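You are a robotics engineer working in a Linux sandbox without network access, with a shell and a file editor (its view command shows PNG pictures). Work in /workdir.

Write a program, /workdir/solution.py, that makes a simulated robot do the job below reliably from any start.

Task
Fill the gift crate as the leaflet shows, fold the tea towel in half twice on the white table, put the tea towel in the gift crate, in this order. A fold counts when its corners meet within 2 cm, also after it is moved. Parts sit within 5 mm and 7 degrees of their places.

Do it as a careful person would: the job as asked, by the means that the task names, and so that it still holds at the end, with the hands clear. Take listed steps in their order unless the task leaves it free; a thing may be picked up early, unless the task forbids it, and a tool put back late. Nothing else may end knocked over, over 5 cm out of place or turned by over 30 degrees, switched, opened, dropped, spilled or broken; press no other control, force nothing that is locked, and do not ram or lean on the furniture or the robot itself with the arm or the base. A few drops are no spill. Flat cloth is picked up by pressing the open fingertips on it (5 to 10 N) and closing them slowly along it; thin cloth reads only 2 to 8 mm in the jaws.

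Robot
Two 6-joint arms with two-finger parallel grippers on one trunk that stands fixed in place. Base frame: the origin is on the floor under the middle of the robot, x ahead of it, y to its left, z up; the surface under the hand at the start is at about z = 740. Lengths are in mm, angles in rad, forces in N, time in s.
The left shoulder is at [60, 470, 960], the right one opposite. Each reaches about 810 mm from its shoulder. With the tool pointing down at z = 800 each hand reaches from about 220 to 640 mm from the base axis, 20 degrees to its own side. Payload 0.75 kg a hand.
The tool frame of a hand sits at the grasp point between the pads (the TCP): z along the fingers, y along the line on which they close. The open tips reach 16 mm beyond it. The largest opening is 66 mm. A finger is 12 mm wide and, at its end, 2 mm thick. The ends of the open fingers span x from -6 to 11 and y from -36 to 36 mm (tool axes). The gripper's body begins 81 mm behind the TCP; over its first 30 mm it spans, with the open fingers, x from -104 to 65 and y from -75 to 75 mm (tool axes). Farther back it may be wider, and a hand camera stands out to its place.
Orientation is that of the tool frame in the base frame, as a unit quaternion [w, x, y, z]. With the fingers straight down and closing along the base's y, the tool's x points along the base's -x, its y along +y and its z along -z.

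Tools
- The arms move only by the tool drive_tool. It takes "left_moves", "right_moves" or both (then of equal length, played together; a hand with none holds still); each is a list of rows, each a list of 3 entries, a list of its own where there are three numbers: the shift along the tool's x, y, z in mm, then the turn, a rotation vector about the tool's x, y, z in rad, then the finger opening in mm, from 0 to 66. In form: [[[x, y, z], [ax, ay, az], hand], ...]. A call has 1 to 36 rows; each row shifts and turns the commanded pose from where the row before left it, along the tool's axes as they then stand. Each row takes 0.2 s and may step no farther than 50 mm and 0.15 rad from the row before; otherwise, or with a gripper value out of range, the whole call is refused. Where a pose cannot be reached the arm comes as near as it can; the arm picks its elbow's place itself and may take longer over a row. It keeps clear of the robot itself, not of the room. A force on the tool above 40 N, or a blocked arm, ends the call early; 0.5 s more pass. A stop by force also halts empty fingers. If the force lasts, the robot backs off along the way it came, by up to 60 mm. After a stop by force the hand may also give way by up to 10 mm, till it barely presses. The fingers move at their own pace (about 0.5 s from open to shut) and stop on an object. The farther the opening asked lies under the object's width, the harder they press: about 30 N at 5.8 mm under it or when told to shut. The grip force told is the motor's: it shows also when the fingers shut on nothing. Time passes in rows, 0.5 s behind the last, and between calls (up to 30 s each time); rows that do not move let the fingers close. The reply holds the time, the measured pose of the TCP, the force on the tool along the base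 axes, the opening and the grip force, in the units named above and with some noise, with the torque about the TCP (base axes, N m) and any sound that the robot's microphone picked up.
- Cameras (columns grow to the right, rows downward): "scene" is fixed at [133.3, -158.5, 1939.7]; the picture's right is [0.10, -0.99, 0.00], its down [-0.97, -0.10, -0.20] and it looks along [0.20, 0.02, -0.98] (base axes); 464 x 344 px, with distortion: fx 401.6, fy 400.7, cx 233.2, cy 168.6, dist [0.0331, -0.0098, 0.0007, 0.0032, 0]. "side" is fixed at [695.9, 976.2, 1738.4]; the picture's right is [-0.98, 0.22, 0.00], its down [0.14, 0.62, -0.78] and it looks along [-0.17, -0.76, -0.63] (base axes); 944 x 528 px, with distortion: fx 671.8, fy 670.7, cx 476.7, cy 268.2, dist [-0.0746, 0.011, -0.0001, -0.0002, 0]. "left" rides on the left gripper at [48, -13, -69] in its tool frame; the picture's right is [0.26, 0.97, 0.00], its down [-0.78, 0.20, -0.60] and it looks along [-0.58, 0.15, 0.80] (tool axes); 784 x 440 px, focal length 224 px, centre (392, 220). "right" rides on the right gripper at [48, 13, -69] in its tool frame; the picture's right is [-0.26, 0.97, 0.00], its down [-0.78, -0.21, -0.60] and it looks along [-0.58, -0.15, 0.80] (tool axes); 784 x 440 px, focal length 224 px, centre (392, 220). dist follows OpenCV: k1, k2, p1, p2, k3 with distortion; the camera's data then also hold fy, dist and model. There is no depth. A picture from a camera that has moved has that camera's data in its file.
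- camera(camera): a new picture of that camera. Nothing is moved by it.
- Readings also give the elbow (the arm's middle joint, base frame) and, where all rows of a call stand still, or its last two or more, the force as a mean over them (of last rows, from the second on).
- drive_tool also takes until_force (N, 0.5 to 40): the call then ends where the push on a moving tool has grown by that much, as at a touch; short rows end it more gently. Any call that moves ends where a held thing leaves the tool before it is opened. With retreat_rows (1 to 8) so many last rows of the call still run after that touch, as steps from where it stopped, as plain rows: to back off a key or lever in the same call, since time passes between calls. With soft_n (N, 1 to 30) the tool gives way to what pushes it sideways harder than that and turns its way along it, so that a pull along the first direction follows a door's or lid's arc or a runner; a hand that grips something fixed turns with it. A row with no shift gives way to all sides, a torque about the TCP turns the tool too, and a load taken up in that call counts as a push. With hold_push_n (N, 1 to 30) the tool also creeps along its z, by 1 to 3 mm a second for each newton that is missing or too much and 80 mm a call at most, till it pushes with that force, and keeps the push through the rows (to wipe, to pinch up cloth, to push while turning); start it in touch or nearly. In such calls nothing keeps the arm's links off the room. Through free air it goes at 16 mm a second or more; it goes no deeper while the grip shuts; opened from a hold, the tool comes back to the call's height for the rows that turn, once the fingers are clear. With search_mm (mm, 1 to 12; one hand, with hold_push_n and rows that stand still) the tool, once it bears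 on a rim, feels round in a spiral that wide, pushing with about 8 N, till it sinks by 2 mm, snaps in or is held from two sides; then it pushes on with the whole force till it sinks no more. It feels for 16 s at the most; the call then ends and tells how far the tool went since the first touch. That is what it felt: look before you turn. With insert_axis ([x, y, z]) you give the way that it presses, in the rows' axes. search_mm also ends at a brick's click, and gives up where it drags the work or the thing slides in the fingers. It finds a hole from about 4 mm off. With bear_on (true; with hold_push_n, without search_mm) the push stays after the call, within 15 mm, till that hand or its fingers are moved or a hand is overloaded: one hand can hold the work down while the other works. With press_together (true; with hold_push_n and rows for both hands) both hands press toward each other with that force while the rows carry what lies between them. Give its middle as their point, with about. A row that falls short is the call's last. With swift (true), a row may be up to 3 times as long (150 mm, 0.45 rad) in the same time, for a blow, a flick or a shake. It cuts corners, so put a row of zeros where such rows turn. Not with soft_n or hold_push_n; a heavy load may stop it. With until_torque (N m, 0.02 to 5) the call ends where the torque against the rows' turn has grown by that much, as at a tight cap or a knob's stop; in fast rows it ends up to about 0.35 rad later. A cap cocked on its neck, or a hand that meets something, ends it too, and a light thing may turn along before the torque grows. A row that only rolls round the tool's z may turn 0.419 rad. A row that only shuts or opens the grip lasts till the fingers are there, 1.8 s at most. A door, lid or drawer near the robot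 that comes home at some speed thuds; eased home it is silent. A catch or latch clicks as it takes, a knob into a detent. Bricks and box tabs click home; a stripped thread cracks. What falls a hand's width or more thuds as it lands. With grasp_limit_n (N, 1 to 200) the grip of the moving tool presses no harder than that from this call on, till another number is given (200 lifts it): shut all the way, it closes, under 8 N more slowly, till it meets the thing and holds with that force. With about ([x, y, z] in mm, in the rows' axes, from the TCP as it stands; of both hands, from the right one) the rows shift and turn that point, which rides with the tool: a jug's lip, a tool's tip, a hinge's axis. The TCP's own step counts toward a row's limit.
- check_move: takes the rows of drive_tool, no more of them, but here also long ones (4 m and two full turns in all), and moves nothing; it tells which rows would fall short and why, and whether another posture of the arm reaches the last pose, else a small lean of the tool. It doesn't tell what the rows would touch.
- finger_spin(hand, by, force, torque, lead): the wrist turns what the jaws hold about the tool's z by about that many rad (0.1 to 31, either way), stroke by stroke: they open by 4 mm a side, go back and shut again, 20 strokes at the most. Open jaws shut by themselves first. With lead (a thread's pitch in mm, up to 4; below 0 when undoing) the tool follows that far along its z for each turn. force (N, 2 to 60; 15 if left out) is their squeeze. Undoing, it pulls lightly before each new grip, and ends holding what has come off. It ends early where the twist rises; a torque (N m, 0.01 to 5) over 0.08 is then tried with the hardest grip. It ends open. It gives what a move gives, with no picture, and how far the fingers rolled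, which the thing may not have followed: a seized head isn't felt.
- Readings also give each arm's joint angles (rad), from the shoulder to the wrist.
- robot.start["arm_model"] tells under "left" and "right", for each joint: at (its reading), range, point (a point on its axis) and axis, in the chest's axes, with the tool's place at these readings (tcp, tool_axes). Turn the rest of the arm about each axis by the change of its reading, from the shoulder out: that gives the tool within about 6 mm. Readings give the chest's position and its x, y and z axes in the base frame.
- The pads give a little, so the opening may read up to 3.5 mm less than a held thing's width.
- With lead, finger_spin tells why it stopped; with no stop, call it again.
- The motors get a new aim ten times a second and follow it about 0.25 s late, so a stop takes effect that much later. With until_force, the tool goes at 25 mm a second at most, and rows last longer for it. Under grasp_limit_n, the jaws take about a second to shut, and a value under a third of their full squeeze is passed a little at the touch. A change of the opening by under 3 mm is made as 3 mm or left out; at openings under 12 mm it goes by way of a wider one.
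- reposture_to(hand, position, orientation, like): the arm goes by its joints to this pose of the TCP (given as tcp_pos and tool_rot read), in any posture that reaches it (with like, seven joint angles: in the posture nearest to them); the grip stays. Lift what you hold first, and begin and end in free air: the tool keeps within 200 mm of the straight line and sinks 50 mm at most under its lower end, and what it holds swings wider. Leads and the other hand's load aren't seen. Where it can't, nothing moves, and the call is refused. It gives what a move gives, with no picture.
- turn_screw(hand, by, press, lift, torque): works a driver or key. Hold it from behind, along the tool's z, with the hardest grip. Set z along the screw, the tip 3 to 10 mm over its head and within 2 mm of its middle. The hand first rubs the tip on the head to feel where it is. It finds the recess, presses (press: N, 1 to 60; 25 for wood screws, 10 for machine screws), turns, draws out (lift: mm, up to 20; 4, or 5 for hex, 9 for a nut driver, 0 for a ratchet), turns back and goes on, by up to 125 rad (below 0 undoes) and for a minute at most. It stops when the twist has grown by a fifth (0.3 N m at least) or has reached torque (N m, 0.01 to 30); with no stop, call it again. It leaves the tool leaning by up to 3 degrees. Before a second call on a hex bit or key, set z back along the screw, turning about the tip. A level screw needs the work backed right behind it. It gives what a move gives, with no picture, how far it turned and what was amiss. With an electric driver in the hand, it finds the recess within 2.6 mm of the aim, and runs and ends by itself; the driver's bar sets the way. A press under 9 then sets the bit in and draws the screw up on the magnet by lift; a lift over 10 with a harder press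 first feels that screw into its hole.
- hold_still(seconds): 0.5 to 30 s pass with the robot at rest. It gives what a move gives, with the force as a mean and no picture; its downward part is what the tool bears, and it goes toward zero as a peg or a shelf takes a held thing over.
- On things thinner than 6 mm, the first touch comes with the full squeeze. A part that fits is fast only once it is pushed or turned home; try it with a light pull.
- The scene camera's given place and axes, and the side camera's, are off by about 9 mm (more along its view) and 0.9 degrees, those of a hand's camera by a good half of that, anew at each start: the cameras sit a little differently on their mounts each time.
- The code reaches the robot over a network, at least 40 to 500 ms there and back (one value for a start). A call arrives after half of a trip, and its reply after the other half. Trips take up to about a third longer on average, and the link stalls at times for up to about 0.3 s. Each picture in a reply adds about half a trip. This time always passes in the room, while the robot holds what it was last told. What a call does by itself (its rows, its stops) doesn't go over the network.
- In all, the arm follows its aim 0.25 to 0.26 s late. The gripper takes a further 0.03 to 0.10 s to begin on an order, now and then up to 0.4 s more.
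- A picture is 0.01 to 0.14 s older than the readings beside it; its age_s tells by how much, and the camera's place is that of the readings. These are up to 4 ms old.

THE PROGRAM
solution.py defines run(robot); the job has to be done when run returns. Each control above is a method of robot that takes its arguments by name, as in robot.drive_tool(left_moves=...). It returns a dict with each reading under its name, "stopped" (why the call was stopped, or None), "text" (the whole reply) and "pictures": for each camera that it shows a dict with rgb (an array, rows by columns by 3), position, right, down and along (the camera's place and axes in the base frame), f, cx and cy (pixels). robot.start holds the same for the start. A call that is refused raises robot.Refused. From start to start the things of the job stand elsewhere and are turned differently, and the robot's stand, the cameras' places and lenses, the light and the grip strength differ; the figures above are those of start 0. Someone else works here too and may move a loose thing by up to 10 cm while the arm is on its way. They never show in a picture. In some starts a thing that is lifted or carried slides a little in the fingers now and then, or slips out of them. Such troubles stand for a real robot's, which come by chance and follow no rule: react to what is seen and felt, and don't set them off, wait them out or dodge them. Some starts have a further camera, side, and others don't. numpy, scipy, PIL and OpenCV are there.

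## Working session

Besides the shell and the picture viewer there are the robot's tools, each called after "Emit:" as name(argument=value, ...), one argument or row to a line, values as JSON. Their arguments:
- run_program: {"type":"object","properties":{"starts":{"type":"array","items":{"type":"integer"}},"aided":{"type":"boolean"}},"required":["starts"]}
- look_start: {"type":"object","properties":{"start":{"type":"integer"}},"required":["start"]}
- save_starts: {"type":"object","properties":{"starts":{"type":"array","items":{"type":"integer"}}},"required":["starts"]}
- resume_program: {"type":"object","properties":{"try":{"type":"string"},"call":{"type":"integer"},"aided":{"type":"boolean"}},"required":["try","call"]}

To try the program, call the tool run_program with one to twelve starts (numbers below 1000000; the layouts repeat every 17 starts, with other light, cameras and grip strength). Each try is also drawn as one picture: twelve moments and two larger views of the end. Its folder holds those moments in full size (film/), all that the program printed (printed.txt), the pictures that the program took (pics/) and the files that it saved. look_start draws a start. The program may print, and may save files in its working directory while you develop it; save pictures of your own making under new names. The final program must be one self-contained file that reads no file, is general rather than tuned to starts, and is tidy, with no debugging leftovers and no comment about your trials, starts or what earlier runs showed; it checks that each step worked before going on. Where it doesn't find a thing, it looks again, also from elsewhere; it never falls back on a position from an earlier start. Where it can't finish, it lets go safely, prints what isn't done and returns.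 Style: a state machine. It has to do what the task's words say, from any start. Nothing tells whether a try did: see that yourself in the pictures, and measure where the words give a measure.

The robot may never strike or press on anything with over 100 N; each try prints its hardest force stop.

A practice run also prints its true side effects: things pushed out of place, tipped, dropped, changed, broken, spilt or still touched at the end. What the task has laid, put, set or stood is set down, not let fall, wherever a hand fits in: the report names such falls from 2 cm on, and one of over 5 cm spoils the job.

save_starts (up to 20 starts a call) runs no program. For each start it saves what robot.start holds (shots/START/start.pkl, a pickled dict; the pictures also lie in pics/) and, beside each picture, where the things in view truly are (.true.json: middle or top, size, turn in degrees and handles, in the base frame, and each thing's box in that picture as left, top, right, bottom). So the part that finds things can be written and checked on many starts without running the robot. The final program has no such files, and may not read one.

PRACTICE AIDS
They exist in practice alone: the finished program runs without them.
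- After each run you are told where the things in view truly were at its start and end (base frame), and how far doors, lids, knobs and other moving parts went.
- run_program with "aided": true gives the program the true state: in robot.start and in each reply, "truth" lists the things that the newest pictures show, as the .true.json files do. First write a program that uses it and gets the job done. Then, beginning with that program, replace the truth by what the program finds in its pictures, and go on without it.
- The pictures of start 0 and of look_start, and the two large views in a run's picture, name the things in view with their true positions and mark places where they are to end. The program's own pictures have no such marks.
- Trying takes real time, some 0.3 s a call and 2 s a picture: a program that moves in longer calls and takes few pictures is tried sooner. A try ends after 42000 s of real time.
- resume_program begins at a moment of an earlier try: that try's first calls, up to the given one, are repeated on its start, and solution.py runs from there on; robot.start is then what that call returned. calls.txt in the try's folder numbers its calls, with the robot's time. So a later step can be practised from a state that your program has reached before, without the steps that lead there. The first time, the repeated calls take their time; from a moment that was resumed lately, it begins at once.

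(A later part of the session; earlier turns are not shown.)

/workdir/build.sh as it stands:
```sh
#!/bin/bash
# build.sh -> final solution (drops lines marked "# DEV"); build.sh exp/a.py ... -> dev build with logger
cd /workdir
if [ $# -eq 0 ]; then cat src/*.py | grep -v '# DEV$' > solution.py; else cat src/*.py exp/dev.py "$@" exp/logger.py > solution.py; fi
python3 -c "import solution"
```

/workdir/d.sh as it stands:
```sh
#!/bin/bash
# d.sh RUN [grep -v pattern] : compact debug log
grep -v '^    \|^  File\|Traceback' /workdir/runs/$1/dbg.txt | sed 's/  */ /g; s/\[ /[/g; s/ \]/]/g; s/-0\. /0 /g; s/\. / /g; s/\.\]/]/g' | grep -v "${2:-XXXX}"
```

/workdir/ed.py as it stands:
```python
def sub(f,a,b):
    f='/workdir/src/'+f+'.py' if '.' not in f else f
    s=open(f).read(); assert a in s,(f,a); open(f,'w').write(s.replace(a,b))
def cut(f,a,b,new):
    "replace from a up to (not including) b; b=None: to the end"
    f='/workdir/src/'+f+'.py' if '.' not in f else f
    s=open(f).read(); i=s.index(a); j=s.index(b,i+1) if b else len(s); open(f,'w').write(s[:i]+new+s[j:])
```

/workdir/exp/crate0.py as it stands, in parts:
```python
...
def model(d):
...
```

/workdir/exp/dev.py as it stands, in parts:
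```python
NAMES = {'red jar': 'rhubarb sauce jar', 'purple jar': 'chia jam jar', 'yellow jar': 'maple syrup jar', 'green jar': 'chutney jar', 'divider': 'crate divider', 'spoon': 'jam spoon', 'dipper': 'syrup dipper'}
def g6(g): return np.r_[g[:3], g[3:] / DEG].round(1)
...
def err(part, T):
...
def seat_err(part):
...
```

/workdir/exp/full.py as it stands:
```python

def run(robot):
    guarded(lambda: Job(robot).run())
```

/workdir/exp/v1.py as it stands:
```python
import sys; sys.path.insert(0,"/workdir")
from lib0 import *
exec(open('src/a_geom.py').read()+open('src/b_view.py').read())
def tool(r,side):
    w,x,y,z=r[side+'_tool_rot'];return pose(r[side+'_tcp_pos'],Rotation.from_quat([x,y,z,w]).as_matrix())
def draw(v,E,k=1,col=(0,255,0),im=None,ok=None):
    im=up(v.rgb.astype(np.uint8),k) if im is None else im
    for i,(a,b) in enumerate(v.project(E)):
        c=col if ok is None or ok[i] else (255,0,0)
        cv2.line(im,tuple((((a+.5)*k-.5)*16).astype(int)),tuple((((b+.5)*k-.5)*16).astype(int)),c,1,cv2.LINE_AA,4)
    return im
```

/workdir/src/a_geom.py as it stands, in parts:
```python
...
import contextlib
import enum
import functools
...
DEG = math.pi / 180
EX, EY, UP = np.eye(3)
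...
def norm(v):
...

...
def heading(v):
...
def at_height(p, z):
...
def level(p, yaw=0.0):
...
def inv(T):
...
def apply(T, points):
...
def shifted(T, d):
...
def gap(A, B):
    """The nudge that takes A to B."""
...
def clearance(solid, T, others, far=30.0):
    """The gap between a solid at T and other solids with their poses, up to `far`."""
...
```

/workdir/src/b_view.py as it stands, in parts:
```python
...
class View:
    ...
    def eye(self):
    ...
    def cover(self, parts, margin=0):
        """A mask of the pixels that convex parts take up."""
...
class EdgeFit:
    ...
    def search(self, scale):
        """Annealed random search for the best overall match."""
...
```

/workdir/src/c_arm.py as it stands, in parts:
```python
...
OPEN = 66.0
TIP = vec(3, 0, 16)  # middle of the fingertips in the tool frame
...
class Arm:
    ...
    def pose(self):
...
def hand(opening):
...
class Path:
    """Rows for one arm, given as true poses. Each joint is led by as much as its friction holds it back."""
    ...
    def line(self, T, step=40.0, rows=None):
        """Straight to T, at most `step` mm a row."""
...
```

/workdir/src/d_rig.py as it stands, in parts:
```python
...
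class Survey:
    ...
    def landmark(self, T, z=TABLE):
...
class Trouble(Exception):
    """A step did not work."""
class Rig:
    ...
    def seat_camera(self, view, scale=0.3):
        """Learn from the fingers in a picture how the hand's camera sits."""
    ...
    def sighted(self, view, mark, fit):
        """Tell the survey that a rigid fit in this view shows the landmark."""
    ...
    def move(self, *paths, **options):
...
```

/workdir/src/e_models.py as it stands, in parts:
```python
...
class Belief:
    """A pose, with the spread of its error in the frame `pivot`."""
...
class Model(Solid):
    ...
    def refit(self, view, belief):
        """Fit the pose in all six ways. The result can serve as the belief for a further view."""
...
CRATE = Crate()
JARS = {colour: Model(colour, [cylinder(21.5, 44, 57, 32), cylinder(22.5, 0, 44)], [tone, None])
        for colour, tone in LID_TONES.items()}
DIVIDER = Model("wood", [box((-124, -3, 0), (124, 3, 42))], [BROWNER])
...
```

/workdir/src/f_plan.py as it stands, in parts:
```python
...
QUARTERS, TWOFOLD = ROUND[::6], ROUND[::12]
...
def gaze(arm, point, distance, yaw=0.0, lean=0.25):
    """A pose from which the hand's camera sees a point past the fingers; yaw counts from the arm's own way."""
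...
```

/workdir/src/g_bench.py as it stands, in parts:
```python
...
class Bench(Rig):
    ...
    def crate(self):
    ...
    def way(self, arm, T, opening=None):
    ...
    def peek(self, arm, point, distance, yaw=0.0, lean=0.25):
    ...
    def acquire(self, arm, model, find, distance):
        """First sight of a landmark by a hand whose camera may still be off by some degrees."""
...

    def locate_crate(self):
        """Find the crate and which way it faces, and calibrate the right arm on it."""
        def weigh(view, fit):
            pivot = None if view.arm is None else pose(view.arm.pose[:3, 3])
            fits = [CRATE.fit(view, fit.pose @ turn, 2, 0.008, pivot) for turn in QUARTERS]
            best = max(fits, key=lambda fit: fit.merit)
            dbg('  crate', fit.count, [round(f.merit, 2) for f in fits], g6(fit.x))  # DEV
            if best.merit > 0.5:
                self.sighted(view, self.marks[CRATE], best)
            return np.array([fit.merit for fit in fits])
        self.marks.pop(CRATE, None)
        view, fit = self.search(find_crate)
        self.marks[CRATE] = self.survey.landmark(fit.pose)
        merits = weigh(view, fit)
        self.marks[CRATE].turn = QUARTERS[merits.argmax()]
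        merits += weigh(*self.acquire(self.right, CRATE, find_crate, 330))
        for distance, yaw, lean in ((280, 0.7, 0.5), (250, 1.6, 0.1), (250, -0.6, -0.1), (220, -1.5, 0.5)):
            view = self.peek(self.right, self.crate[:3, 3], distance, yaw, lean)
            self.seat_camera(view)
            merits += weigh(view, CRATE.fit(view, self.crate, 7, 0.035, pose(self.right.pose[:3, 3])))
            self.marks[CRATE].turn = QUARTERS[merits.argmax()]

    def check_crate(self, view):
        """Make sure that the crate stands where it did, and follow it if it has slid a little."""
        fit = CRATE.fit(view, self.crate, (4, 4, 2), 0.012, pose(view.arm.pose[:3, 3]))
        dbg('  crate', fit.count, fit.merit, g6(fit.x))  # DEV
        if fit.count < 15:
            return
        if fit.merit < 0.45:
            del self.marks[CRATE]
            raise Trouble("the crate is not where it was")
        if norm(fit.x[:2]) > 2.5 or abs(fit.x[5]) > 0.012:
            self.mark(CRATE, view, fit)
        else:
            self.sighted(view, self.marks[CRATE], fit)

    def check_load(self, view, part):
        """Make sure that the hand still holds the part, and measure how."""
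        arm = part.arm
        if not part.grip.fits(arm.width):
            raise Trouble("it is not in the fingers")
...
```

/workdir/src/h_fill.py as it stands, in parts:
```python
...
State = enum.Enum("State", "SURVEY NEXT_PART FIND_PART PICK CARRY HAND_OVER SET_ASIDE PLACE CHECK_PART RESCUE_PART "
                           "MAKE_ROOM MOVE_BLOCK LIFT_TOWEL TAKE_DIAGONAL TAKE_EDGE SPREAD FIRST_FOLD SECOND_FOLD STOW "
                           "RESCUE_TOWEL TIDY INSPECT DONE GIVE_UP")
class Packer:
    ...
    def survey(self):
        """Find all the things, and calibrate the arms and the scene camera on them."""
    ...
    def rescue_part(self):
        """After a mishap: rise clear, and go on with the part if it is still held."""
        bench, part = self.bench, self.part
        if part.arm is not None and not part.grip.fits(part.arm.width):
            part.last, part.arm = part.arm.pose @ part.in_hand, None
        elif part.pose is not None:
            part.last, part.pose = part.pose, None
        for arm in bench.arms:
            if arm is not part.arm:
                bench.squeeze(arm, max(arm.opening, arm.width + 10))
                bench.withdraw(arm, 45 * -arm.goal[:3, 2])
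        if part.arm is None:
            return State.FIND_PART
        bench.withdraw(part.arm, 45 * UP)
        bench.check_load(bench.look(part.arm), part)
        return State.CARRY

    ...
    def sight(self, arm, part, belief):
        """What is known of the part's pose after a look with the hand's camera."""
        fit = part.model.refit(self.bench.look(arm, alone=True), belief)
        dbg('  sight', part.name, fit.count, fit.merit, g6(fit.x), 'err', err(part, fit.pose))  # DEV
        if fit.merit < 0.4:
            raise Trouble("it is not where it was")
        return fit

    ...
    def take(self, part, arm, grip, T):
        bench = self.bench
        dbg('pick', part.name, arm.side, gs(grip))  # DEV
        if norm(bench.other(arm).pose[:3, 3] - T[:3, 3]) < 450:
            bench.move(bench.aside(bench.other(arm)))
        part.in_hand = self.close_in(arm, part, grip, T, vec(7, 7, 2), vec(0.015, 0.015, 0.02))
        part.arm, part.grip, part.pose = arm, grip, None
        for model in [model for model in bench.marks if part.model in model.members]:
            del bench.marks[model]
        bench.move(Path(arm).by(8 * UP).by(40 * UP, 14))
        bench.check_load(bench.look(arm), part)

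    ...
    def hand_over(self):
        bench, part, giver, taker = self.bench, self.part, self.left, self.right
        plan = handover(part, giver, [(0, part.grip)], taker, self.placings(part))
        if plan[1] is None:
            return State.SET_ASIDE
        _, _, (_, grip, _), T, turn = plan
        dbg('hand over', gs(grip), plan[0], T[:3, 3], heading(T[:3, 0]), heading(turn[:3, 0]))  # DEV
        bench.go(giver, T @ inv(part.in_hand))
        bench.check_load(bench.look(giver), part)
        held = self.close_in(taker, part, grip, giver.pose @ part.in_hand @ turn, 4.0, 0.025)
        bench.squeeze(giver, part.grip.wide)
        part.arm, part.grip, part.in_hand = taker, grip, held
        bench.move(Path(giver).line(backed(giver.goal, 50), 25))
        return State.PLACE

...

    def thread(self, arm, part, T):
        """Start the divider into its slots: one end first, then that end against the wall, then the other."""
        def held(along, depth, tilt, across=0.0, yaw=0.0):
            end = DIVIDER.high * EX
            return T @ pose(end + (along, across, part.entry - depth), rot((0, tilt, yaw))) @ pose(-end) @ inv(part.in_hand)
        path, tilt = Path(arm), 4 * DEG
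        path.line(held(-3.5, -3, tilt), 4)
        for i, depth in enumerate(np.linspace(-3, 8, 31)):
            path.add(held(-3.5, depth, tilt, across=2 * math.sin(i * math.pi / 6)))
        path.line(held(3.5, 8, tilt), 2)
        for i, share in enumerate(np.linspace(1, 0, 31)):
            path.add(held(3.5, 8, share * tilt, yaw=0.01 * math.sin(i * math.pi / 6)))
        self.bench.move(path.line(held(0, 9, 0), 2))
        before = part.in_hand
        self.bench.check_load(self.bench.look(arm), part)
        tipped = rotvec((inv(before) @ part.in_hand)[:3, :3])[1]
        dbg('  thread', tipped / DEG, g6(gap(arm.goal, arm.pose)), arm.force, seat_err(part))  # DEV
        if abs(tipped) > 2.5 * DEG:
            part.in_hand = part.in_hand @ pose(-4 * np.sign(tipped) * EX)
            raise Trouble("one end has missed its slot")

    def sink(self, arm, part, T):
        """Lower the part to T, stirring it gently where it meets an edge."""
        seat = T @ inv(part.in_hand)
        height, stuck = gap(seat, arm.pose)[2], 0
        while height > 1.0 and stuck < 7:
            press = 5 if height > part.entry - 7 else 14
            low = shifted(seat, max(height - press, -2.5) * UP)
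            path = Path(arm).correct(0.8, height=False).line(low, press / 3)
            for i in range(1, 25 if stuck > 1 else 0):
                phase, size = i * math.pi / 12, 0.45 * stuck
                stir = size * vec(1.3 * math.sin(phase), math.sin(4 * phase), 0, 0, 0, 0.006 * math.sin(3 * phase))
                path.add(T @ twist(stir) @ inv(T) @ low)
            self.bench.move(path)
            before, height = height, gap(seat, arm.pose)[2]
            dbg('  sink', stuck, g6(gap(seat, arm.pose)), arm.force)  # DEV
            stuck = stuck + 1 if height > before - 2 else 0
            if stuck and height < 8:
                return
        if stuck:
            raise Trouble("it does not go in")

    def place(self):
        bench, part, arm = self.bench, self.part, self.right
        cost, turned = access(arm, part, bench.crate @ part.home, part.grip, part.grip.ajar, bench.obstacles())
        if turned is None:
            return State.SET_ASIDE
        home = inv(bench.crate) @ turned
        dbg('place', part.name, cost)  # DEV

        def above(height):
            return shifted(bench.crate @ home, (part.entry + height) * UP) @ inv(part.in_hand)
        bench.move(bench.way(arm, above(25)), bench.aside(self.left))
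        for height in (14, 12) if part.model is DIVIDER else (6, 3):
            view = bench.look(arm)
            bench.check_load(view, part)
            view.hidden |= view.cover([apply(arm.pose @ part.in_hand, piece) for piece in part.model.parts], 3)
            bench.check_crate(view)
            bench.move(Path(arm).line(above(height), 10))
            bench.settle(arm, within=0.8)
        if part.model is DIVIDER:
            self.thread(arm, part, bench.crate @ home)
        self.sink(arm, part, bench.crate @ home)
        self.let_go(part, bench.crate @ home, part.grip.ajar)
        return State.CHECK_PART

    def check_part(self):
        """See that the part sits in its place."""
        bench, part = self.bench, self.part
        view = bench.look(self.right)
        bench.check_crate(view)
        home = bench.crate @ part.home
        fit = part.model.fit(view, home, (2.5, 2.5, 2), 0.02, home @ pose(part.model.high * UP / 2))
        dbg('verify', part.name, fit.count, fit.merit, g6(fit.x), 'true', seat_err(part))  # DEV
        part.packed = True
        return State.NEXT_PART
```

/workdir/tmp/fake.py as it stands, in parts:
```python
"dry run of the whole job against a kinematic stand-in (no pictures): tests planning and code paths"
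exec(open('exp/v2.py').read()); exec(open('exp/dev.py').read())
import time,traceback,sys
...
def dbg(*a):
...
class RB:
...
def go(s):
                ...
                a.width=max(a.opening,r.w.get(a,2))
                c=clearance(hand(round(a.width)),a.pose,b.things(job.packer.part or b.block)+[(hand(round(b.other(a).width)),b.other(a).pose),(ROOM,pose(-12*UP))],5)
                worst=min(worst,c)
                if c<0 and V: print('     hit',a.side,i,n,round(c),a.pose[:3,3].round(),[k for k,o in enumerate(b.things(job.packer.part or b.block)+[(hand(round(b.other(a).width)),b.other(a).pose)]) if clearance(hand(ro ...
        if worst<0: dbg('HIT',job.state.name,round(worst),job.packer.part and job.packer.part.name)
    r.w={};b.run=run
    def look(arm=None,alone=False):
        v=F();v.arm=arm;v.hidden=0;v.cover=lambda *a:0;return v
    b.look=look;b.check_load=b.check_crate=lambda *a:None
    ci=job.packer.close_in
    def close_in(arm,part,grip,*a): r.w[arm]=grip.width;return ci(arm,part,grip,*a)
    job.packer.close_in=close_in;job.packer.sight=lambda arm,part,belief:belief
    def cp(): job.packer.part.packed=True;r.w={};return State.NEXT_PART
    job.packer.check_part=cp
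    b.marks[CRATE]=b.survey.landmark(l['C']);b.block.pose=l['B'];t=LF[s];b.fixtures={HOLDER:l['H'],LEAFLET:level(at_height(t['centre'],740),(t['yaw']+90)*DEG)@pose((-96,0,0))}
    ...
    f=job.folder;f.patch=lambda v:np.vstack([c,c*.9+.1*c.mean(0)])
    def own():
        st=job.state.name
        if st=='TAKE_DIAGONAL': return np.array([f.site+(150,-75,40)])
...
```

```bash
cd /workdir && ./d.sh 010_start27 'rec \| off \|==' | sed -n 8,40p | cut -c1-170; cat exp/v2.py lib0.py
```

```text
[14 26s] crate 94 [0.84, 0.36, 0.46, 0.63] [-1.2 -0.4 0 0 0.1 0]
[16 30s] crate 54 [0.75, 0.25, 0.46, 0.54] [-0.4 -0.2 0.1 0.1 0.3 -0.1]
[19 36s] acquire left 0.71 68 0.71 [-8.5 2.6 -2.1 -0.7 -2.2 0]
[25 46s] places [-1.6 -4.9] [-1.4 -3.5] [-2 -3.5] [-1.4 -4.4] [-1.2 -4.4] [-2.8 -4.4] [-1.8 -4.7] [217 442] [637.29 59.53] [427.02 95.35 740]
[25 46s] pick divider left [67 0 23]/35/w6
[27 51s] sight divider 54 0.7 [-1.4 0.4 -2 -1.5 0.2 -0.2] err [-0.2 -4.5 -2 -0.7 1.5 0]
[29 53s] sight divider 50 0.75 [0.8 2.3 1.9 3.9 -0.2 0.2] err [0.5 -6.9 -0.1 -0.6 2.4 0]
[32 57s] sight divider 64 0.58 [-0.9 -1 -0.7 -0.9 0 -0] err [0.7 -5.6 -0.9 -0.6 1.5 0]
[34 61s] closed 5.2 [-1.2 -0.5 0.3 0.2 -0.2 -0.1]
[36 62s] load divider 4.8 33 0.7 [0 -1.2 0.1 -2.9 1.6 0.4] err [-0.6 -3.6 1.2 -0.3 2.1 1]
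[36 62s] hand over [-1 0 27]/15/w6 3.4 [360 -50 880] 1.57 3.14
[36 62s] route left [502, 374, 250, 14, 12]
[38 71s] load divider 4.8 35 0.92 [0 1.3 0 3.1 -1 -0.4] err [-3.5 -5.9 -0.2 -0.5 3.7 3]
[40 76s] sight divider 78 0.79 [-0.8 1.3 -1 -3.3 -0.5 0.5] err [-1.3 -5.1 0.7 0 6.8 3]
[43 79s] sight divider 93 0.63 [-0.2 1.2 2.6 1.7 1 -0.1] err [0.1 -6 4.3 -0.2 5.3 4]
[45 83s] closed 5.2 [0 0.7 -2 0.1 0.1 0.3]
[47 86s] place divider 1.23
[49 91s] load divider 4.8 27 0.53 [0 0.6 -0.1 -1.1 -0.6 0.4] err [0.3 -1.9 3.2 0.6 1.1 1]
[49 91s] crate 28 0.83 [0.8 0.4 0.6 0.1 -0.1 0]
[53 96s] load divider 4.8 27 0.66 [0 0 0 -0.2 0.1 0] err [-0.9 -2.1 3.6 0.1 0.6 1]
[53 96s] crate 22 0.84 [0.1 0 0.2 0.1 -0.1 0.1]
[59 117s] load divider 5.2 27 0.51 [0 0.1 0 0.2 2.1 0.5] err [-0.3 -1.1 3.5 1.1 2.2 6]
[59 117s] thread 2.05 [0.4 1.9 0.6 0 0.3 0.3] [3.3 2.5 0.7] [-8.1 -0.5 22 1 6]
[60 119s] sink 0 [0.3 -0.4 16.3 -0.1 -0.2 0.4] [-2.9 -0.1 19.1]
[61 120s] sink 0 [-0.1 0.2 7.5 0.2 -0.1 0.1] [-2.6 2.3 20.6]
[62 122s] sink 0 [-0.2 0.1 1.8 -0.1 0.2 0.2] [-5.7 0.3 18.3]
[63 123s] sink 0 [-0.3 0.2 1.6 -0.3 -0.3 0.1] [-0.5 1.7 13.4]
[66 127s] crate 68 0.83 [0.8 6.1 0.2 0.1 0 -0.9]
[66 127s] verify divider 77 0.47 [1.5 -2.2 1 -0.2 0 1] true [-10.1 -0.7 17 1 8]
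[66 127s] pick red jar right [0 0 36]/0/w44
[68 131s] sight red jar 36 0.77 [-0.2 -2.2 0.1 -0.1 -0.2 0] err [0.4 -4.8 0.6 0 0.2 0]
[71 134s] sight red jar 38 0.76 [-0.2 0.2 -0.1 0.2 -0.3 -0.2] err [0.1 -4.9 0.4 0 0.5 0]
[73 138s] closed 44.0 [-1.9 -0.9 0.1 0.1 -0.1 -0.1]
import sys; sys.path.insert(0,"/workdir")
from lib0 import *
for _f in sorted(glob.glob('src/*.py')): exec(compile(open(_f).read(),_f,'exec'))
exec('def tool'+open('exp/v1.py').read().split('def tool')[1])
def g6(g): return np.r_[g[:3], g[3:] / DEG].round(1)
def calviews(d,final=True,only=None):
    "dict n -> calibrated View (with .cam .tool .truth .read)"
    C=pickle.load(open(f'runs/{d}/views.pkl','rb'));out={};th={}
    for n,name,kw,r,t in runlog(d):
        if 'left_tcp_pos' in r:last=r
        for t in r.get('truth') or []: th[t['name']+('_top' if 'top' in t else '')]=t
        if n in C and (only is None or n in only):
            (c,p),=r['pictures'].items();p=dict(p,rgb=rd(f'runs/{d}/'+p['rgb']));v=View(p,C[n][0 if final else 1]);v.picture=p
            v.hidden=np.unpackbits(C[n][2])[:v.hidden.size].reshape(v.hidden.shape)*255;v.cam=c;v.arm=None if c=='scene' else c;v.tool=C[n][3];v.truth=dict(th);v.rd=last;v.n=n;out[n]=v
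    return out
def tpose(t,z=740): return pose(at_height(t['centre'],z),rot(t['yaw']*DEG*UP))
def bright(im): return np.clip(im*min(2.5,200/np.percentile(im,90)),0,255).astype(np.uint8)
def rect(v,o,u,w,ur,wr,k,g=10,gamma=1):
    a,b=np.meshgrid(np.arange(ur[0],ur[1],1/k),np.arange(wr[1],wr[0],-1/k))
    px=v.project(o+a[...,None]*u+b[...,None]*w).astype(np.float32)
    im=bright(255*(np.maximum(cv2.remap(v.rgb,px,None,cv2.INTER_CUBIC),0)/255)**gamma)
    for x in range(int(np.ceil(ur[0]/g))*g,ur[1],g): im[::6,int((x-ur[0])*k)]=(0,255,0) if x else (0,0,255); cv2.putText(im,str(x),(int((x-ur[0])*k),10),0,.33,(255,0,255))
    for y in range(int(np.ceil(wr[0]/g+.01))*g,wr[1],g): im[int((wr[1]-y)*k),::6]=(0,255,0); cv2.putText(im,str(y),(0,int((wr[1]-y)*k)),0,.33,(255,0,255))
    return im
import pickle, json, glob, numpy as np, cv2
def load(s):
    st=pickle.load(open(f'shots/{s}/start.pkl','rb'))
    th={}
    for f in sorted(glob.glob(f'shots/{s}/pics/*.true.json')):
        for t in json.load(open(f))['things']:
            th[t['name']+('_top' if 'top' in t else '')]=t
    return st,th
def save(n,im): cv2.imwrite(n,np.ascontiguousarray(im[...,::-1]) if im.ndim==3 else im)
def grid(ims,nc):
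    h=max(i.shape[0] for i in ims);w=max(i.shape[1] for i in ims)
    nr=(len(ims)+nc-1)//nc
    o=np.zeros((h*nr,w*nc,3),np.uint8)
    for k,i in enumerate(ims):
        if i.ndim==2: i=np.dstack([i]*3)
        o[k//nc*h:k//nc*h+i.shape[0],k%nc*w:k%nc*w+i.shape[1]]=i
    return o
def runlog(d):
    out=[]
    with open(f'runs/{d}/log.pkl','rb') as f:
        while True:
            try: out.append(pickle.load(f))
            except EOFError: break
    return out
def views(d):
    "pictures with the last readings: list of (n, cam, pic, readings)"
    out=[];last=None
    for n,name,kw,r,t in runlog(d):
        if 'left_tcp_pos' in r: last=r
        for c,p in r['pictures'].items():
            out.append((n,c,dict(p,rgb=cv2.imread(f'runs/{d}/'+p['rgb'])[...,::-1].copy()),last))
    return out
def rd(f): return cv2.imread(f)[...,::-1].copy()
def up(im,k): return cv2.resize(np.ascontiguousarray(im),None,fx=k,fy=k,interpolation=cv2.INTER_CUBIC if k>1 else cv2.INTER_AREA)
np.set_printoptions(precision=2, suppress=True, linewidth=200)
```

```bash
cd /workdir && cat > tmp/e.py <<'EOF'
import sys; sys.path.insert(0,'/workdir')
from ed import *
cut('g_bench','    def locate_crate',None,'''    def locate_crate(self):
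        """Find the crate and which way it faces, and calibrate the right arm on it."""
        def weigh(view, fit):
            pivot = None if view.arm is None else pose(view.arm.pose[:3, 3])
            first = fit.pose @ QUARTERS[-round(heading((inv(mark.first) @ fit.pose)[:3, 0]) / (math.pi / 2))]
            fits = [CRATE.fit(view, first @ turn, 2, 0.008, pivot) for turn in QUARTERS]
            best = max(fits, key=lambda fit: fit.merit)
            dbg('  crate', fit.count, [round(f.merit, 2) for f in fits], g6(fit.x))  # DEV
            if best.merit > 0.5:
                self.sighted(view, mark, best)
            merits[:] += [fit.merit for fit in fits]
            mark.turn = QUARTERS[merits.argmax()]
        self.marks.pop(CRATE, None)
        view, fit = self.search(find_crate)
        mark, merits = self.survey.landmark(fit.pose), np.zeros(4)
        self.marks[CRATE] = mark
        weigh(view, fit)
        weigh(*self.acquire(self.right, CRATE, find_crate, 330))
        for distance, yaw, lean in ((280, 0.7, 0.5), (250, 1.6, 0.1), (250, -0.6, -0.1), (220, -1.5, 0.5)):
            view = self.peek(self.right, self.crate[:3, 3], distance, yaw, lean)
            self.seat_camera(view)
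            weigh(view, CRATE.fit(view, self.crate, 7, 0.035, pose(self.right.pose[:3, 3])))

    def masked(self, view, without=None):
        """The view with all the parts hidden that are packed or held."""
        view, placed = copy.copy(view), []
        for part in self.parts:
            if part is not without and (part.packed or part.arm is not None):
                T = self.crate @ part.home if part.packed else part.arm.pose @ part.in_hand
                placed += [apply(T, piece) for piece in part.model.parts]
        view.hidden = view.hidden | view.cover(placed, 3)
        return view

    def look_at_crate(self, arm):
        """A view of the crate, in which it lies exactly where it is thought to stand. Follows it if it has slid."""
        view = self.look(arm)
        bare = self.masked(view)
        fit = CRATE.fit(bare, self.crate, (4, 4, 2), 0.012, pose(arm.pose[:3, 3]))
        dbg('  crate', arm.side, fit.count, fit.merit, g6(fit.x))  # DEV
        if fit.count >= 15 and fit.merit > 0.45:
            if arm is self.right and (norm(fit.x[:2]) > 2.5 or abs(fit.x[5]) > 0.012):
                self.mark(CRATE, bare, fit)
            else:
                self.sighted(bare, self.marks[CRATE], fit)
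            view.T = bare.T if arm is self.right else self.crate @ inv(fit.pose) @ bare.T
        elif fit.count >= 15 and arm is self.right:
            raise Trouble("the crate is not where it was")
        return view

    def check_load(self, part, *views):
        """Make sure that the hand still holds the part, and measure how."""
        arm = part.arm
        if not part.grip.fits(arm.width):
            raise Trouble("it is not in the fingers")
        belief = Belief(arm.pose @ part.in_hand, (2, 0.6, 2), (0.015, 0.05, 0.015), arm.pose @ pose(TIP - 6 * UP))
        for view in views or [self.look(arm)]:
            fit = part.model.refit(self.masked(view, part), belief)
            dbg('  load', view.arm.side, part.name, arm.width, fit.count, fit.merit, g6(fit.x), 'err', err(part, fit.pose), rel_err(self, part, fit.pose))  # DEV
            if fit.merit > 0.35:
                belief = fit
        part.in_hand = inv(arm.pose) @ belief.pose
''')
sub('a_geom','import enum','import copy\nimport enum')
sub('h_fill','bench.check_load(bench.look(part.arm), part)','bench.check_load(part)')
sub('h_fill','        bench.check_load(bench.look(arm), part)','        bench.check_load(part)')
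sub('h_fill','bench.check_load(bench.look(giver), part)','bench.check_load(part)')
sub('h_fill','if fit.merit < 0.4:','if fit.merit < min(0.4, 0.5 * getattr(belief, "merit", 1)):')
cut('h_fill','        before = part.in_hand\n','    def sink','''        self.watch(part)
        off = gap(np.eye(4), inv(T) @ arm.pose @ part.in_hand)
        dbg('  thread', g6(off), g6(gap(arm.goal, arm.pose)), arm.force, seat_err(part))  # DEV
        if abs(off[4]) > 2.2 * DEG:
            raise Trouble("one end has missed its slot")

''')
sub('h_fill','    def thread(','''    def watch(self, part):
        """Measure the held part against the crate; a thin one from the side as well."""
        bench = self.bench
        views = [bench.look_at_crate(arm) for arm in (self.right, self.left)[:1 if part.model in JARS.values() else 2]]
        bench.check_load(part, *views[::-1])

    def vantage(self, point, tool):
        """A pose from which the left hand's camera sees a point under the right hand, which is at `tool`."""
        obstacles = self.bench.obstacles() + [(hand(OPEN), shifted(tool, z * UP)) for z in (0, -50)]
        poses = [gaze(self.left, point, distance, lean=0.85) for distance in range(220, 460, 30)]
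        return next((T for T in poses if clearance(hand(OPEN), T, obstacles, 40) >= 40), poses[-1])

    def thread(''')
cut('h_fill','        bench.move(bench.way(arm, above(25))','            bench.move(Path(arm).line(above(height)','''        bench.go(arm, above(25))
        if part.model not in JARS.values():
            bench.go(self.left, self.vantage(turned[:3, 3] + 45 * UP, above(25)), OPEN)
        for height in (14, 12) if part.model is DIVIDER else (6, 3):
            self.watch(part)
''')
cut('h_fill','        view = bench.look(self.right)\n        bench.check_crate',None,'''        part.packed = True
        views = [bench.look_at_crate(arm) for arm in (self.right, self.left)[:1 if part.model in JARS.values() else 2]]
        home = bench.crate @ part.home
        fit = Belief(home, (3, 3, 4), 0.04, home @ pose(part.model.high * UP / 2))
        for view in views[::-1]:
            fit = part.model.refit(bench.masked(view, part), fit)
            dbg('verify', part.name, view.arm.side, fit.count, fit.merit, g6(gap(np.eye(4), inv(home) @ fit.pose)), 'true', seat_err(part))  # DEV
        return State.NEXT_PART
''')
sub('exp/dev.py','def own()','''def rel_err(b, part, T):
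    t, c = LOG.truth.get(NAMES[part.name]), LOG.truth.get('gift crate')
    if not t: return '--'
    return (apply(inv(b.crate) @ T, part.model.high * UP / 2) - apply(inv(level(at_height(c['centre'], 740), c['yaw'] * DEG)), t['centre'])).round(1)
def own()''')
sub('tmp/fake.py','b.check_load=b.check_crate=','b.check_load=b.look_at_crate=')
EOF
python3 tmp/e.py && python3 tmp/fake.py 0 2 6 9 13 && ./build.sh exp/full.py
```

```text
   site [ 250. -120.  740.] 68.54195795277518 198.0
0 DONE sim 383 cpu 26
   site [300.  60. 740.] 36.124783736376884 60.0
2 DONE sim 375 cpu 23
   set aside [418. -20. 740.]
   HIT PLACE -1 yellow jar
   HIT PLACE 0 yellow jar
   HIT PLACE 0 green jar
   HIT PLACE 0 green jar
   site [300. 100. 740.] 141.0 66.0
6 DONE sim 408 cpu 14
   site [250.  70. 740.] 120.0 63.0
9 DONE sim 386 cpu 18
   site [250.  70. 740.] 72.56031973468694 114.0
13 DONE sim 374 cpu 17
```

```bash
cd /workdir && ls runs | tail -3 && grep -c vantage solution.py
```

```text
010_start27
010_start30
010_start31
2
```

Emit:
run_program(
  starts=[19,20,25,26,27,30],
  aided=true,
)

```text
start 19: the program ran to its end; ended at 415 s after 307 calls; force stops 0; side effects: none; picture: runs/011_start19/film.png
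truly, at the start (base frame, mm): gift crate middle [435.0, -332.0, 760.0], turned -92.0 degrees; crate divider middle [410.0, 299.0, 767.0], turned 166.0 degrees; rhubarb sauce jar middle [612.0, -161.0, 768.0], turned -90.0 degrees; chia jam jar middle [381.0, -137.0, 768.0], turned 86.0 degrees; maple syrup jar middle [727.0, -328.0, 768.0], turned -139.0 degrees; chutney jar middle [628.0, -305.0, 768.0], turned 34.0 degrees; jam spoon middle [595.0, 250.0, 804.0], turned -78.0 degrees; syrup dipper middle [607.0, 195.0, 800.0], turned -78.0 degrees; tea towel middle [454.0, 45.0, 759.0], its own corners [[575.0, 42.0, 741.0], [488.0, 91.0, 741.0], [310.0, -2.0, 742.0], [419.0, 27.0, 758.0]], 20% lying open; white table top [580.0, -50.0, 740.0], turned 90.0 degrees; gift crate top [405.0, -331.0, 746.0], turned 88.0 degrees; slotted block middle [410.0, 299.0, 749.0], turned -104.0 degrees; spoon holder middle [601.0, 223.0, 760.0], turned -78.0 degrees; gift crate leaflet middle [770.0, 111.0, 873.0], turned -90.0 degrees
truly, at the end (base frame, mm): gift crate middle [436.0, -332.0, 760.0], turned -92.0 degrees; crate divider middle [504.0, -335.0, 767.0], turned 88.0 degrees; rhubarb sauce jar middle [538.0, -267.0, 774.0], turned -120.0 degrees; chia jam jar middle [537.0, -322.0, 774.0], turned 115.0 degrees; maple syrup jar middle [534.0, -378.0, 774.0], turned -96.0 degrees; chutney jar middle [532.0, -433.0, 774.0], turned -27.0 degrees; jam spoon middle [526.0, -227.0, 798.0], turned -93.0 degrees; syrup dipper middle [553.0, -228.0, 795.0], turned 74.0 degrees; tea towel middle [452.0, 45.0, 759.0], its own corners [[575.0, 42.0, 741.0], [488.0, 91.0, 741.0], [305.0, -1.0, 741.0], [414.0, 27.0, 757.0]], 20% lying open; white table top [580.0, -50.0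, 740.0], turned 90.0 degrees; gift crate top [406.0, -331.0, 746.0], turned 88.0 degrees; slotted block middle [410.0, 299.0, 749.0], turned -104.0 degrees; spoon holder middle [600.0, 223.0, 760.0], turned -78.0 degrees
began 16:42:25
ended 17:00:18 real 1073 cpu 33 sim 413.7

start 20: the program ran to its end; ended at 430 s after 330 calls; force stops 0; side effects: tea towel is still touched; picture: runs/011_start20/film.png
truly, at the start (base frame, mm): gift crate middle [482.0, -356.0, 760.0], turned -179.0 degrees; crate divider middle [405.0, 380.0, 767.0], turned -158.0 degrees; rhubarb sauce jar middle [506.0, -117.0, 768.0], turned 51.0 degrees; chia jam jar middle [358.0, -37.0, 768.0], turned -5.0 degrees; maple syrup jar middle [689.0, -253.0, 768.0], turned -65.0 degrees; chutney jar middle [554.0, 69.0, 768.0], turned 144.0 degrees; jam spoon middle [693.0, 426.0, 804.0], turned -64.0 degrees; syrup dipper middle [717.0, 376.0, 800.0], turned -64.0 degrees; tea towel middle [418.0, 170.0, 759.0], its own corners [[531.0, 177.0, 741.0], [452.0, 222.0, 741.0], [290.0, 106.0, 741.0], [380.0, 194.0, 776.0]], 19% lying open; white table top [580.0, 50.0, 740.0], turned 90.0 degrees; gift crate top [482.0, -325.0, 746.0], turned 1.0 degrees; slotted block middle [405.0, 380.0, 749.0], turned -68.0 degrees
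truly, at the end (base frame, mm): gift crate middle [485.0, -358.0, 760.0], turned -179.0 degrees; crate divider middle [487.0, -426.0, 767.0], turned 1.0 degrees; rhubarb sauce jar middle [555.0, -456.0, 774.0], turned 97.0 degrees; chia jam jar middle [501.0, -458.0, 774.0], turned -108.0 degrees; maple syrup jar middle [444.0, -460.0, 774.0], turned -20.0 degrees; chutney jar middle [389.0, -455.0, 774.0], turned 173.0 degrees; jam spoon middle [595.0, -443.0, 798.0], turned -178.0 degrees; syrup dipper middle [594.0, -473.0, 795.0], turned -143.0 degrees; tea towel middle [420.0, 117.0, 743.0], its own corners [[372.0, -29.0, 743.0], [415.0, 256.0, 743.0], [576.0, 271.0, 741.0], [567.0, -8.0, 743.0]], 68% lying open; white table top [580.0, 50.0, 740.0], turned 90.0 degrees; gift crate top [484.0, -328.0, 746.0], turned 1.0 degrees; slotted block middle [405.0, 380.0, 749.0], turned -68.0 degrees; spoon holder middle [706.0, 403.0, 760.0], turned -65.0 degrees; gift crate leaflet middle [768.0, 121.0, 873.0], turned -90.0 degrees
truly, parts that move: door lever turns from 0 (shut) to 40 (open) degrees: -0 at the start, -0 to -0 on the way, -0 at the end; light switch rocker turns from -7 (shut) to 7 (open) degrees: 7 at the start, 7 to 7 on the way, 7 at the end
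began 16:42:24
ended 17:03:51 real 1287 cpu 33 sim 429.1

start 25: the program ran to its end; ended at 430 s after 293 calls; force stops 0; side effects: none; picture: runs/011_start25/film.png
truly, at the start (base frame, mm): gift crate middle [439.0, -323.0, 760.0], turned -102.0 degrees; crate divider middle [429.0, 268.0, 767.0], turned -168.0 degrees; rhubarb sauce jar middle [585.0, -68.0, 768.0], turned -98.0 degrees; chia jam jar middle [735.0, -274.0, 768.0], turned -9.0 degrees; maple syrup jar middle [658.0, -400.0, 768.0], turned -178.0 degrees; chutney jar middle [446.0, -74.0, 768.0], turned 105.0 degrees; jam spoon middle [613.0, 380.0, 804.0], turned -100.0 degrees; syrup dipper middle [603.0, 325.0, 800.0], turned -100.0 degrees; tea towel middle [423.0, 112.0, 761.0], its own corners [[527.0, 140.0, 741.0], [464.0, 181.0, 741.0], [304.0, 34.0, 741.0], [395.0, 124.0, 776.0]], 19% lying open; white table top [530.0, 0.0, 740.0], turned 90.0 degrees; gift crate top [410.0, -317.0, 746.0], turned 78.0 degrees; slotted block middle [429.0, 268.0, 749.0], turned -78.0 degrees; gift crate leaflet middle [734.0, 36.0, 873.0], turned -90.0 degrees
truly, at the end (base frame, mm): gift crate middle [439.0, -322.0, 760.0], turned -102.0 degrees; crate divider middle [506.0, -335.0, 767.0], turned 78.0 degrees; rhubarb sauce jar middle [548.0, -274.0, 774.0], turned -137.0 degrees; chia jam jar middle [540.0, -332.0, 774.0], turned 99.0 degrees; maple syrup jar middle [527.0, -383.0, 774.0], turned -144.0 degrees; chutney jar middle [516.0, -437.0, 774.0], turned 17.0 degrees; jam spoon middle [547.0, -233.0, 798.0], turned -102.0 degrees; syrup dipper middle [566.0, -238.0, 794.0], turned 16.0 degrees; tea towel middle [421.0, 110.0, 760.0], its own corners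 [[527.0, 140.0, 741.0], [464.0, 181.0, 741.0], [306.0, 38.0, 741.0], [382.0, 119.0, 759.0]], 20% lying open; white table top [530.0, 0.0, 740.0], turned 90.0 degrees; gift crate top [410.0, -315.0, 746.0], turned 78.0 degrees; slotted block middle [430.0, 265.0, 749.0], turned -78.0 degrees; spoon holder middle [609.0, 352.0, 760.0], turned -100.0 degrees; gift crate leaflet middle [734.0, 36.0, 873.0], turned -90.0 degrees
truly, parts that move: door lever turns from 0 (shut) to 40 (open) degrees: -0 at the start, -0 to -0 on the way, -0 at the end
began 16:42:26
ended 17:01:10 real 1124 cpu 32 sim 428.3

start 26: the program ran to its end; ended at 53 s after 44 calls; force stops 0; side effects: none; picture: runs/011_start26/film.png
truly, at the start (base frame, mm): gift crate middle [429.0, -356.0, 760.0], turned 98.0 degrees; crate divider middle [433.0, 318.0, 767.0], turned 156.0 degrees; rhubarb sauce jar middle [498.0, -66.0, 768.0], turned 117.0 degrees; chia jam jar middle [475.0, 9.0, 768.0], turned 92.0 degrees; maple syrup jar middle [684.0, -236.0, 768.0], turned -93.0 degrees; chutney jar middle [348.0, -92.0, 768.0], turned 125.0 degrees; jam spoon middle [580.0, 388.0, 804.0], turned -90.0 degrees; syrup dipper middle [580.0, 332.0, 800.0], turned -90.0 degrees; tea towel middle [370.0, 48.0, 760.0], its own corners [[502.0, 65.0, 741.0], [396.0, 92.0, 741.0], [247.0, -15.0, 741.0], [314.0, 88.0, 755.0]], 20% lying open; white table top [530.0, 0.0, 740.0], turned 90.0 degrees; gift crate top [459.0, -352.0, 746.0], turned -82.0 degrees; slotted block middle [433.0, 318.0, 749.0], turned -114.0 degrees; gift crate leaflet middle [724.0, 133.0, 873.0], turned -92.0 degrees
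truly, at the end (base frame, mm): gift crate middle [429.0, -356.0, 760.0], turned 98.0 degrees; crate divider middle [439.0, 316.0, 767.0], turned 156.0 degrees; rhubarb sauce jar middle [498.0, -66.0, 768.0], turned 117.0 degrees; chia jam jar middle [475.0, 9.0, 768.0], turned 92.0 degrees; maple syrup jar middle [684.0, -236.0, 768.0], turned -93.0 degrees; chutney jar middle [348.0, -92.0, 768.0], turned 125.0 degrees; jam spoon middle [580.0, 388.0, 804.0], turned -90.0 degrees; syrup dipper middle [580.0, 332.0, 800.0], turned -90.0 degrees; tea towel middle [370.0, 48.0, 760.0], its own corners [[502.0, 65.0, 741.0], [396.0, 92.0, 741.0], [247.0, -15.0, 741.0], [314.0, 88.0, 755.0]], 20% lying open; white table top [530.0, 0.0, 740.0], turned 90.0 degrees; gift crate top [459.0, -352.0, 746.0], turned -82.0 degrees; spoon holder middle [580.0, 360.0, 760.0], turned -90.0 degrees; slotted block middle [433.0, 318.0, 749.0], turned -114.0 degrees; gift crate leaflet middle [724.0, 133.0, 873.0], turned -92.0 degrees
began 16:42:24
RuntimeError('lost')
ended 16:44:43 real 139 cpu 10 sim 52.6

start 27: the program ran to its end; ended at 322 s after 186 calls; force stops 0; side effects: none; picture: runs/011_start27/film.png
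truly, at the start (base frame, mm): gift crate middle [416.0, -375.0, 760.0], turned 85.0 degrees; crate divider middle [442.0, 295.0, 767.0], turned -146.0 degrees; rhubarb sauce jar middle [467.0, -155.0, 768.0], turned -81.0 degrees; chia jam jar middle [671.0, -229.0, 768.0], turned 155.0 degrees; maple syrup jar middle [675.0, -331.0, 768.0], turned 62.0 degrees; chutney jar middle [493.0, -22.0, 768.0], turned -121.0 degrees; jam spoon middle [612.0, 395.0, 804.0], turned -112.0 degrees; syrup dipper middle [591.0, 343.0, 800.0], turned -112.0 degrees; tea towel middle [434.0, 98.0, 760.0], its own corners [[554.0, 112.0, 741.0], [461.0, 144.0, 741.0], [309.0, 22.0, 741.0], [399.0, 148.0, 776.0]], 20% lying open; white table top [530.0, 0.0, 740.0], turned 90.0 degrees; gift crate top [446.0, -378.0, 746.0], turned -95.0 degrees; slotted block middle [442.0, 295.0, 749.0], turned -56.0 degrees; gift crate leaflet middle [731.0, 70.0, 873.0], turned -86.0 degrees
truly, at the end (base frame, mm): gift crate middle [416.0, -373.0, 760.0], turned 85.0 degrees; crate divider middle [349.0, -366.0, 767.0], turned -95.0 degrees; rhubarb sauce jar middle [311.0, -432.0, 774.0], turned -147.0 degrees; chia jam jar middle [314.0, -375.0, 774.0], turned 119.0 degrees; maple syrup jar middle [319.0, -321.0, 774.0], turned 12.0 degrees; chutney jar middle [327.0, -267.0, 774.0], turned 158.0 degrees; jam spoon middle [612.0, 395.0, 804.0], turned -112.0 degrees; syrup dipper middle [591.0, 343.0, 800.0], turned -112.0 degrees; tea towel middle [434.0, 98.0, 760.0], its own corners [[554.0, 112.0, 741.0], [461.0, 144.0, 741.0], [309.0, 22.0, 741.0], [399.0, 148.0, 776.0]], 20% lying open; white table top [530.0, 0.0, 740.0], turned 90.0 degrees; gift crate top [447.0, -376.0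, 746.0], turned -95.0 degrees; spoon holder middle [601.0, 369.0, 760.0], turned -112.0 degrees; slotted block middle [444.0, 292.0, 749.0], turned -56.0 degrees; gift crate leaflet middle [731.0, 70.0, 873.0], turned -86.0 degrees
truly, parts that move: door lever turns from 0 (shut) to 40 (open) degrees: -0 at the start, -0 to -0 on the way, -0 at the end
began 16:42:26
RuntimeError('lost')
ended 16:54:08 real 702 cpu 25 sim 322.1

start 30: the program ran to its end; ended at 376 s after 280 calls; force stops 0; side effects: none; picture: runs/011_start30/film.png
truly, at the start (base frame, mm): gift crate middle [393.0, -295.0, 760.0], turned -89.0 degrees; crate divider middle [424.0, 367.0, 767.0], turned -159.0 degrees; rhubarb sauce jar middle [538.0, -62.0, 768.0], turned 179.0 degrees; chia jam jar middle [479.0, 17.0, 768.0], turned 3.0 degrees; maple syrup jar middle [713.0, -369.0, 768.0], turned 68.0 degrees; chutney jar middle [739.0, -213.0, 768.0], turned 16.0 degrees; jam spoon middle [600.0, 311.0, 804.0], turned -106.0 degrees; syrup dipper middle [585.0, 257.0, 800.0], turned -106.0 degrees; tea towel middle [423.0, 82.0, 760.0], its own corners [[538.0, 86.0, 741.0], [462.0, 132.0, 741.0], [279.0, 41.0, 741.0], [401.0, 100.0, 778.0]], 19% lying open; white table top [530.0, 0.0, 740.0], turned 90.0 degrees; gift crate top [363.0, -295.0, 746.0], turned 91.0 degrees
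truly, at the end (base frame, mm): gift crate middle [394.0, -294.0, 760.0], turned -89.0 degrees; crate divider middle [462.0, -293.0, 767.0], turned -89.0 degrees; rhubarb sauce jar middle [489.0, -225.0, 774.0], turned 134.0 degrees; chia jam jar middle [495.0, -281.0, 774.0], turned 92.0 degrees; maple syrup jar middle [495.0, -336.0, 774.0], turned -157.0 degrees; chutney jar middle [497.0, -387.0, 774.0], turned 121.0 degrees; jam spoon middle [479.0, -184.0, 798.0], turned -90.0 degrees; syrup dipper middle [506.0, -184.0, 795.0], turned 30.0 degrees; tea towel middle [423.0, 81.0, 759.0], its own corners [[538.0, 86.0, 741.0], [462.0, 132.0, 741.0], [284.0, 29.0, 741.0], [398.0, 100.0, 770.0]], 20% lying open; white table top [530.0, 0.0, 740.0], turned 90.0 degrees; gift crate top [364.0, -294.0, 746.0], turned 91.0 degrees; slotted block middle [424.0, 367.0, 749.0], turned -69.0 degrees; spoon holder middle [593.0, 284.0, 760.0], turned -107.0 degrees; gift crate leaflet middle [739.0, 75.0, 873.0], turned -90.0 degrees
truly, parts that move: door lever turns from 0 (shut) to 40 (open) degrees: -0 at the start, -0 to -0 on the way, -0 at the end
began 16:42:25
ended 16:58:40 real 975 cpu 31 sim 375.2
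```

```bash
cd /workdir && for s in 19 20 25 30; do echo == $s; ./d.sh 011_start$s 'rec \| off ' | sed -n '/MAKE_ROOM/,$p' | cut -c1-200; done; for s in 26 27; do echo == $s;  ./d.sh 011_start$s 'rec \| off ' | tail -12 | cut -c1-150; done
```

```text
== 19
[294 391s] == MAKE_ROOM
[294 391s] site [289 50 740] 42.95 66.0
[294 391s] == LIFT_TOWEL
[298 399s] end [304 16 740] [575 42 741] [488 91 741] [310 -2 742] [419 27 758]
[298 399s] pinch ('left', array([320., 17., 740]), -90, 14)
[302 412s] pinched (0.0, array([326., 12., 746]), array([0.8, 1.6, 11.4]))
[304 414s] TROUBLE LIFT_TOWEL the fingers did not catch it
== 20
[268 324s] == MAKE_ROOM
[268 324s] site [295 110 740] 129.0 81.0
[268 324s] == LIFT_TOWEL
[272 332s] end [292 109 740] [531 177 741] [452 222 741] [290 106 741] [380 194 776]
[272 332s] pinch ('left', array([299., 123., 740]), -25, 7)
[276 339s] pinched (1.8, array([307., 119., 746]), array([-1.4, 3.3, 15.8]))
[279 343s] drew [1.8] [415 168 955] [0.3 0.1 -2.8]
[279 343s] == TAKE_DIAGONAL
[280 346s] drew [1.8] [471 1 1243] [-2.7 4 -3]
[283 349s] hangs 450.6 [522 0 794] [424 -11 871] [440 -9 1213] [455 61 1030]
[284 353s] drew [1.8] [340 133 1095] [3.1 -3.9 2.7]
[286 354s] tip [23 -1 4] [493 -1 744] [350 90 741] [294 141 1087] [315 175 866]
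[286 354s] pinch ('right', array([482., 10., 740]), 49, 28)
[290 363s] pinched (1.5, array([483., 19., 747]), array([-2.2, -3.1, 6]))
[292 364s] == TAKE_EDGE
[293 369s] drew [1.8, 1.5] [443 388 1045] [442 -32 1048] [-0.1 -1 2.5] [0.3 0.5 1]
[294 370s] drew [1.8, 1.5] [529 388 1027] [527 -33 1030] [-4.5 -0.4 -2.3] [-4.3 -3.5 -0.6]
[296 370s] hang [524 -47 1017] [521 98 777] [488 398 1001] [525 277 821]
[297 375s] drew [1.8, 1.5] [293 388 811] [293 -31 812] [1.3 -0.6 3.5] [0.1 1 1]
[298 376s] drew [1.8, 1.5] [290 379 776] [288 -23 775] [1.6 1 2] [-1.6 -3.3 0.8]
[302 380s] peak [-25.8 -32.77 1] [279 -49 768] [463 115 741] [289 408 662] [389 294 741]
[302 380s] pinch ('left', array([447., 115., 740]), -88, 14)
[306 389s] pinched (2.5, array([455., 113., 745]), array([-2.7, 1.2, 8.8]))
[308 390s] == SPREAD
[309 395s] drew [2.2, 1.5] [424 243 1102] [419 -19 1102] [1.3 -1 -1.9] [1.2 1.5 -2.6]
[310 397s] drew [2.2, 1.5] [587 242 1146] [586 -19 1146] [-4.8 2.4 -2.3] [-5.5 -5.3 -2.4]
[312 397s] hang [582 -25 1111] [596 245 1142] [587 261 753] [594 -26 754]
[313 402s] drew [2.2, 1.5] [296 242 871] [291 -18 872] [-0.3 0 2.3] [0.3 1 2.6]
[314 404s] drew [2.2, 1.5] [383 243 760] [383 -20 760] [-2.5 1.2 1] [-2.7 -3.4 2.7]
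[315 406s] == FIRST_FOLD
[319 408s] far corners [33 16 1] [49 24 1] all [359 -28 743] [403 257 743] [563 276 741] [579 -16 741]
[319 408s] pinch ('left', array([552., 264., 740]), -38, 14) ('right', array([567., -5., 740]), 57, 41)
[324 427s] pinched (1.8, array([558., 258., 745]), array([-3.2, -0.2, 8.6])) (2.0, array([573., -0., 748]), array([0.8, 0.3, 6.9]))
[327 429s] TROUBLE FIRST_FOLD the fingers did not catch it
== 25
[280 404s] == MAKE_ROOM
[280 404s] site [244 40 740] 60.0 48.0
[280 404s] == LIFT_TOWEL
[284 412s] end [286 49 740] [527 140 741] [464 181 741] [304 34 741] [395 124 776]
[284 412s] pinch ('left', array([301., 56., 740]), -60, 7)
[288 426s] pinched (1.0, array([308., 53., 747]), array([-1.4, 3.1, 14.7]))
[290 428s] TROUBLE LIFT_TOWEL the fingers did not catch it
== 30
[268 353s] == MAKE_ROOM
[268 353s] site [244 70 740] 74.09 111.0
[268 353s] == LIFT_TOWEL
[272 360s] end [274 64 740] [538 86 741] [462 132 741] [279 40 741] [402 100 777]
[272 360s] pinch ('left', array([290., 64., 740]), -90, 7)
[276 373s] pinched (2.4, array([298., 61., 744]), array([-1.8, 4.4, 12.4]))
[277 375s] STOP stopped in row 3 (left hand): the held thing left the tool; the commanded pose is now the measured one
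[277 375s] TROUBLE LIFT_TOWEL stopped in row 3 (left hand): the held thing left the tool; the commanded pose is now the measured one
== 26
[32 41s] sight divider 53 0.71 [0.1 -1.8 -0.4 -3.5 0.1 0] err [0.3 0.4 -2.9 -0.6 1.6 0]
[34 44s] closed 5.0 [-0.8 0.8 -2 0 -0.2 0.4]
[36 45s] load left divider 5.0 36 0.76 [-0.6 -0.3 0.2 -0.5 -0.2 -0.5] err [1.8 0.4 -4.4 -0.5 1.9 2] [3.6 -5.1 -4.4]
[36 45s] == CARRY
[36 45s] == HAND_OVER
[36 45s] hand over [3 0 28]/45/w6 3.91 [360 50 880] 1.57 0.0
[37 47s] STOP stopped in row 1 (left hand): the held thing left the tool; the commanded pose is now the measured one
[37 47s] TROUBLE HAND_OVER stopped in row 1 (left hand): the held thing left the tool; the commanded pose is now the measured one
[40 47s] == RESCUE_PART
[44 53s] == FIND_PART
RuntimeError: lost

== 27
[175 301s] verify green jar right 8 0.96 [1.2 0.1 0 0.3 0.2 -0] true [1.6 -1.1 -0.5 73 0]
[175 301s] == NEXT_PART
[175 301s] == PICK
[175 301s] pick spoon left [5 0 39]/65/w7
[177 309s] sight spoon 44 0.69 [-3.1 0 -1.2 -0.8 0.6 -0.6] err [-3.6 -7 -1.3 0.5 1 0]
[177 309s] route left [116, 109, 4]
[179 313s] sight spoon 51 0.28 [2.3 -1.7 -0.6 -0.2 -0.1 -0.1] err [-1.2 -5.5 -1.9 0.4 1.2 0]
[179 313s] TROUBLE PICK it is not where it was
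[182 313s] == RESCUE_PART
[186 322s] == FIND_PART
RuntimeError: lost
```

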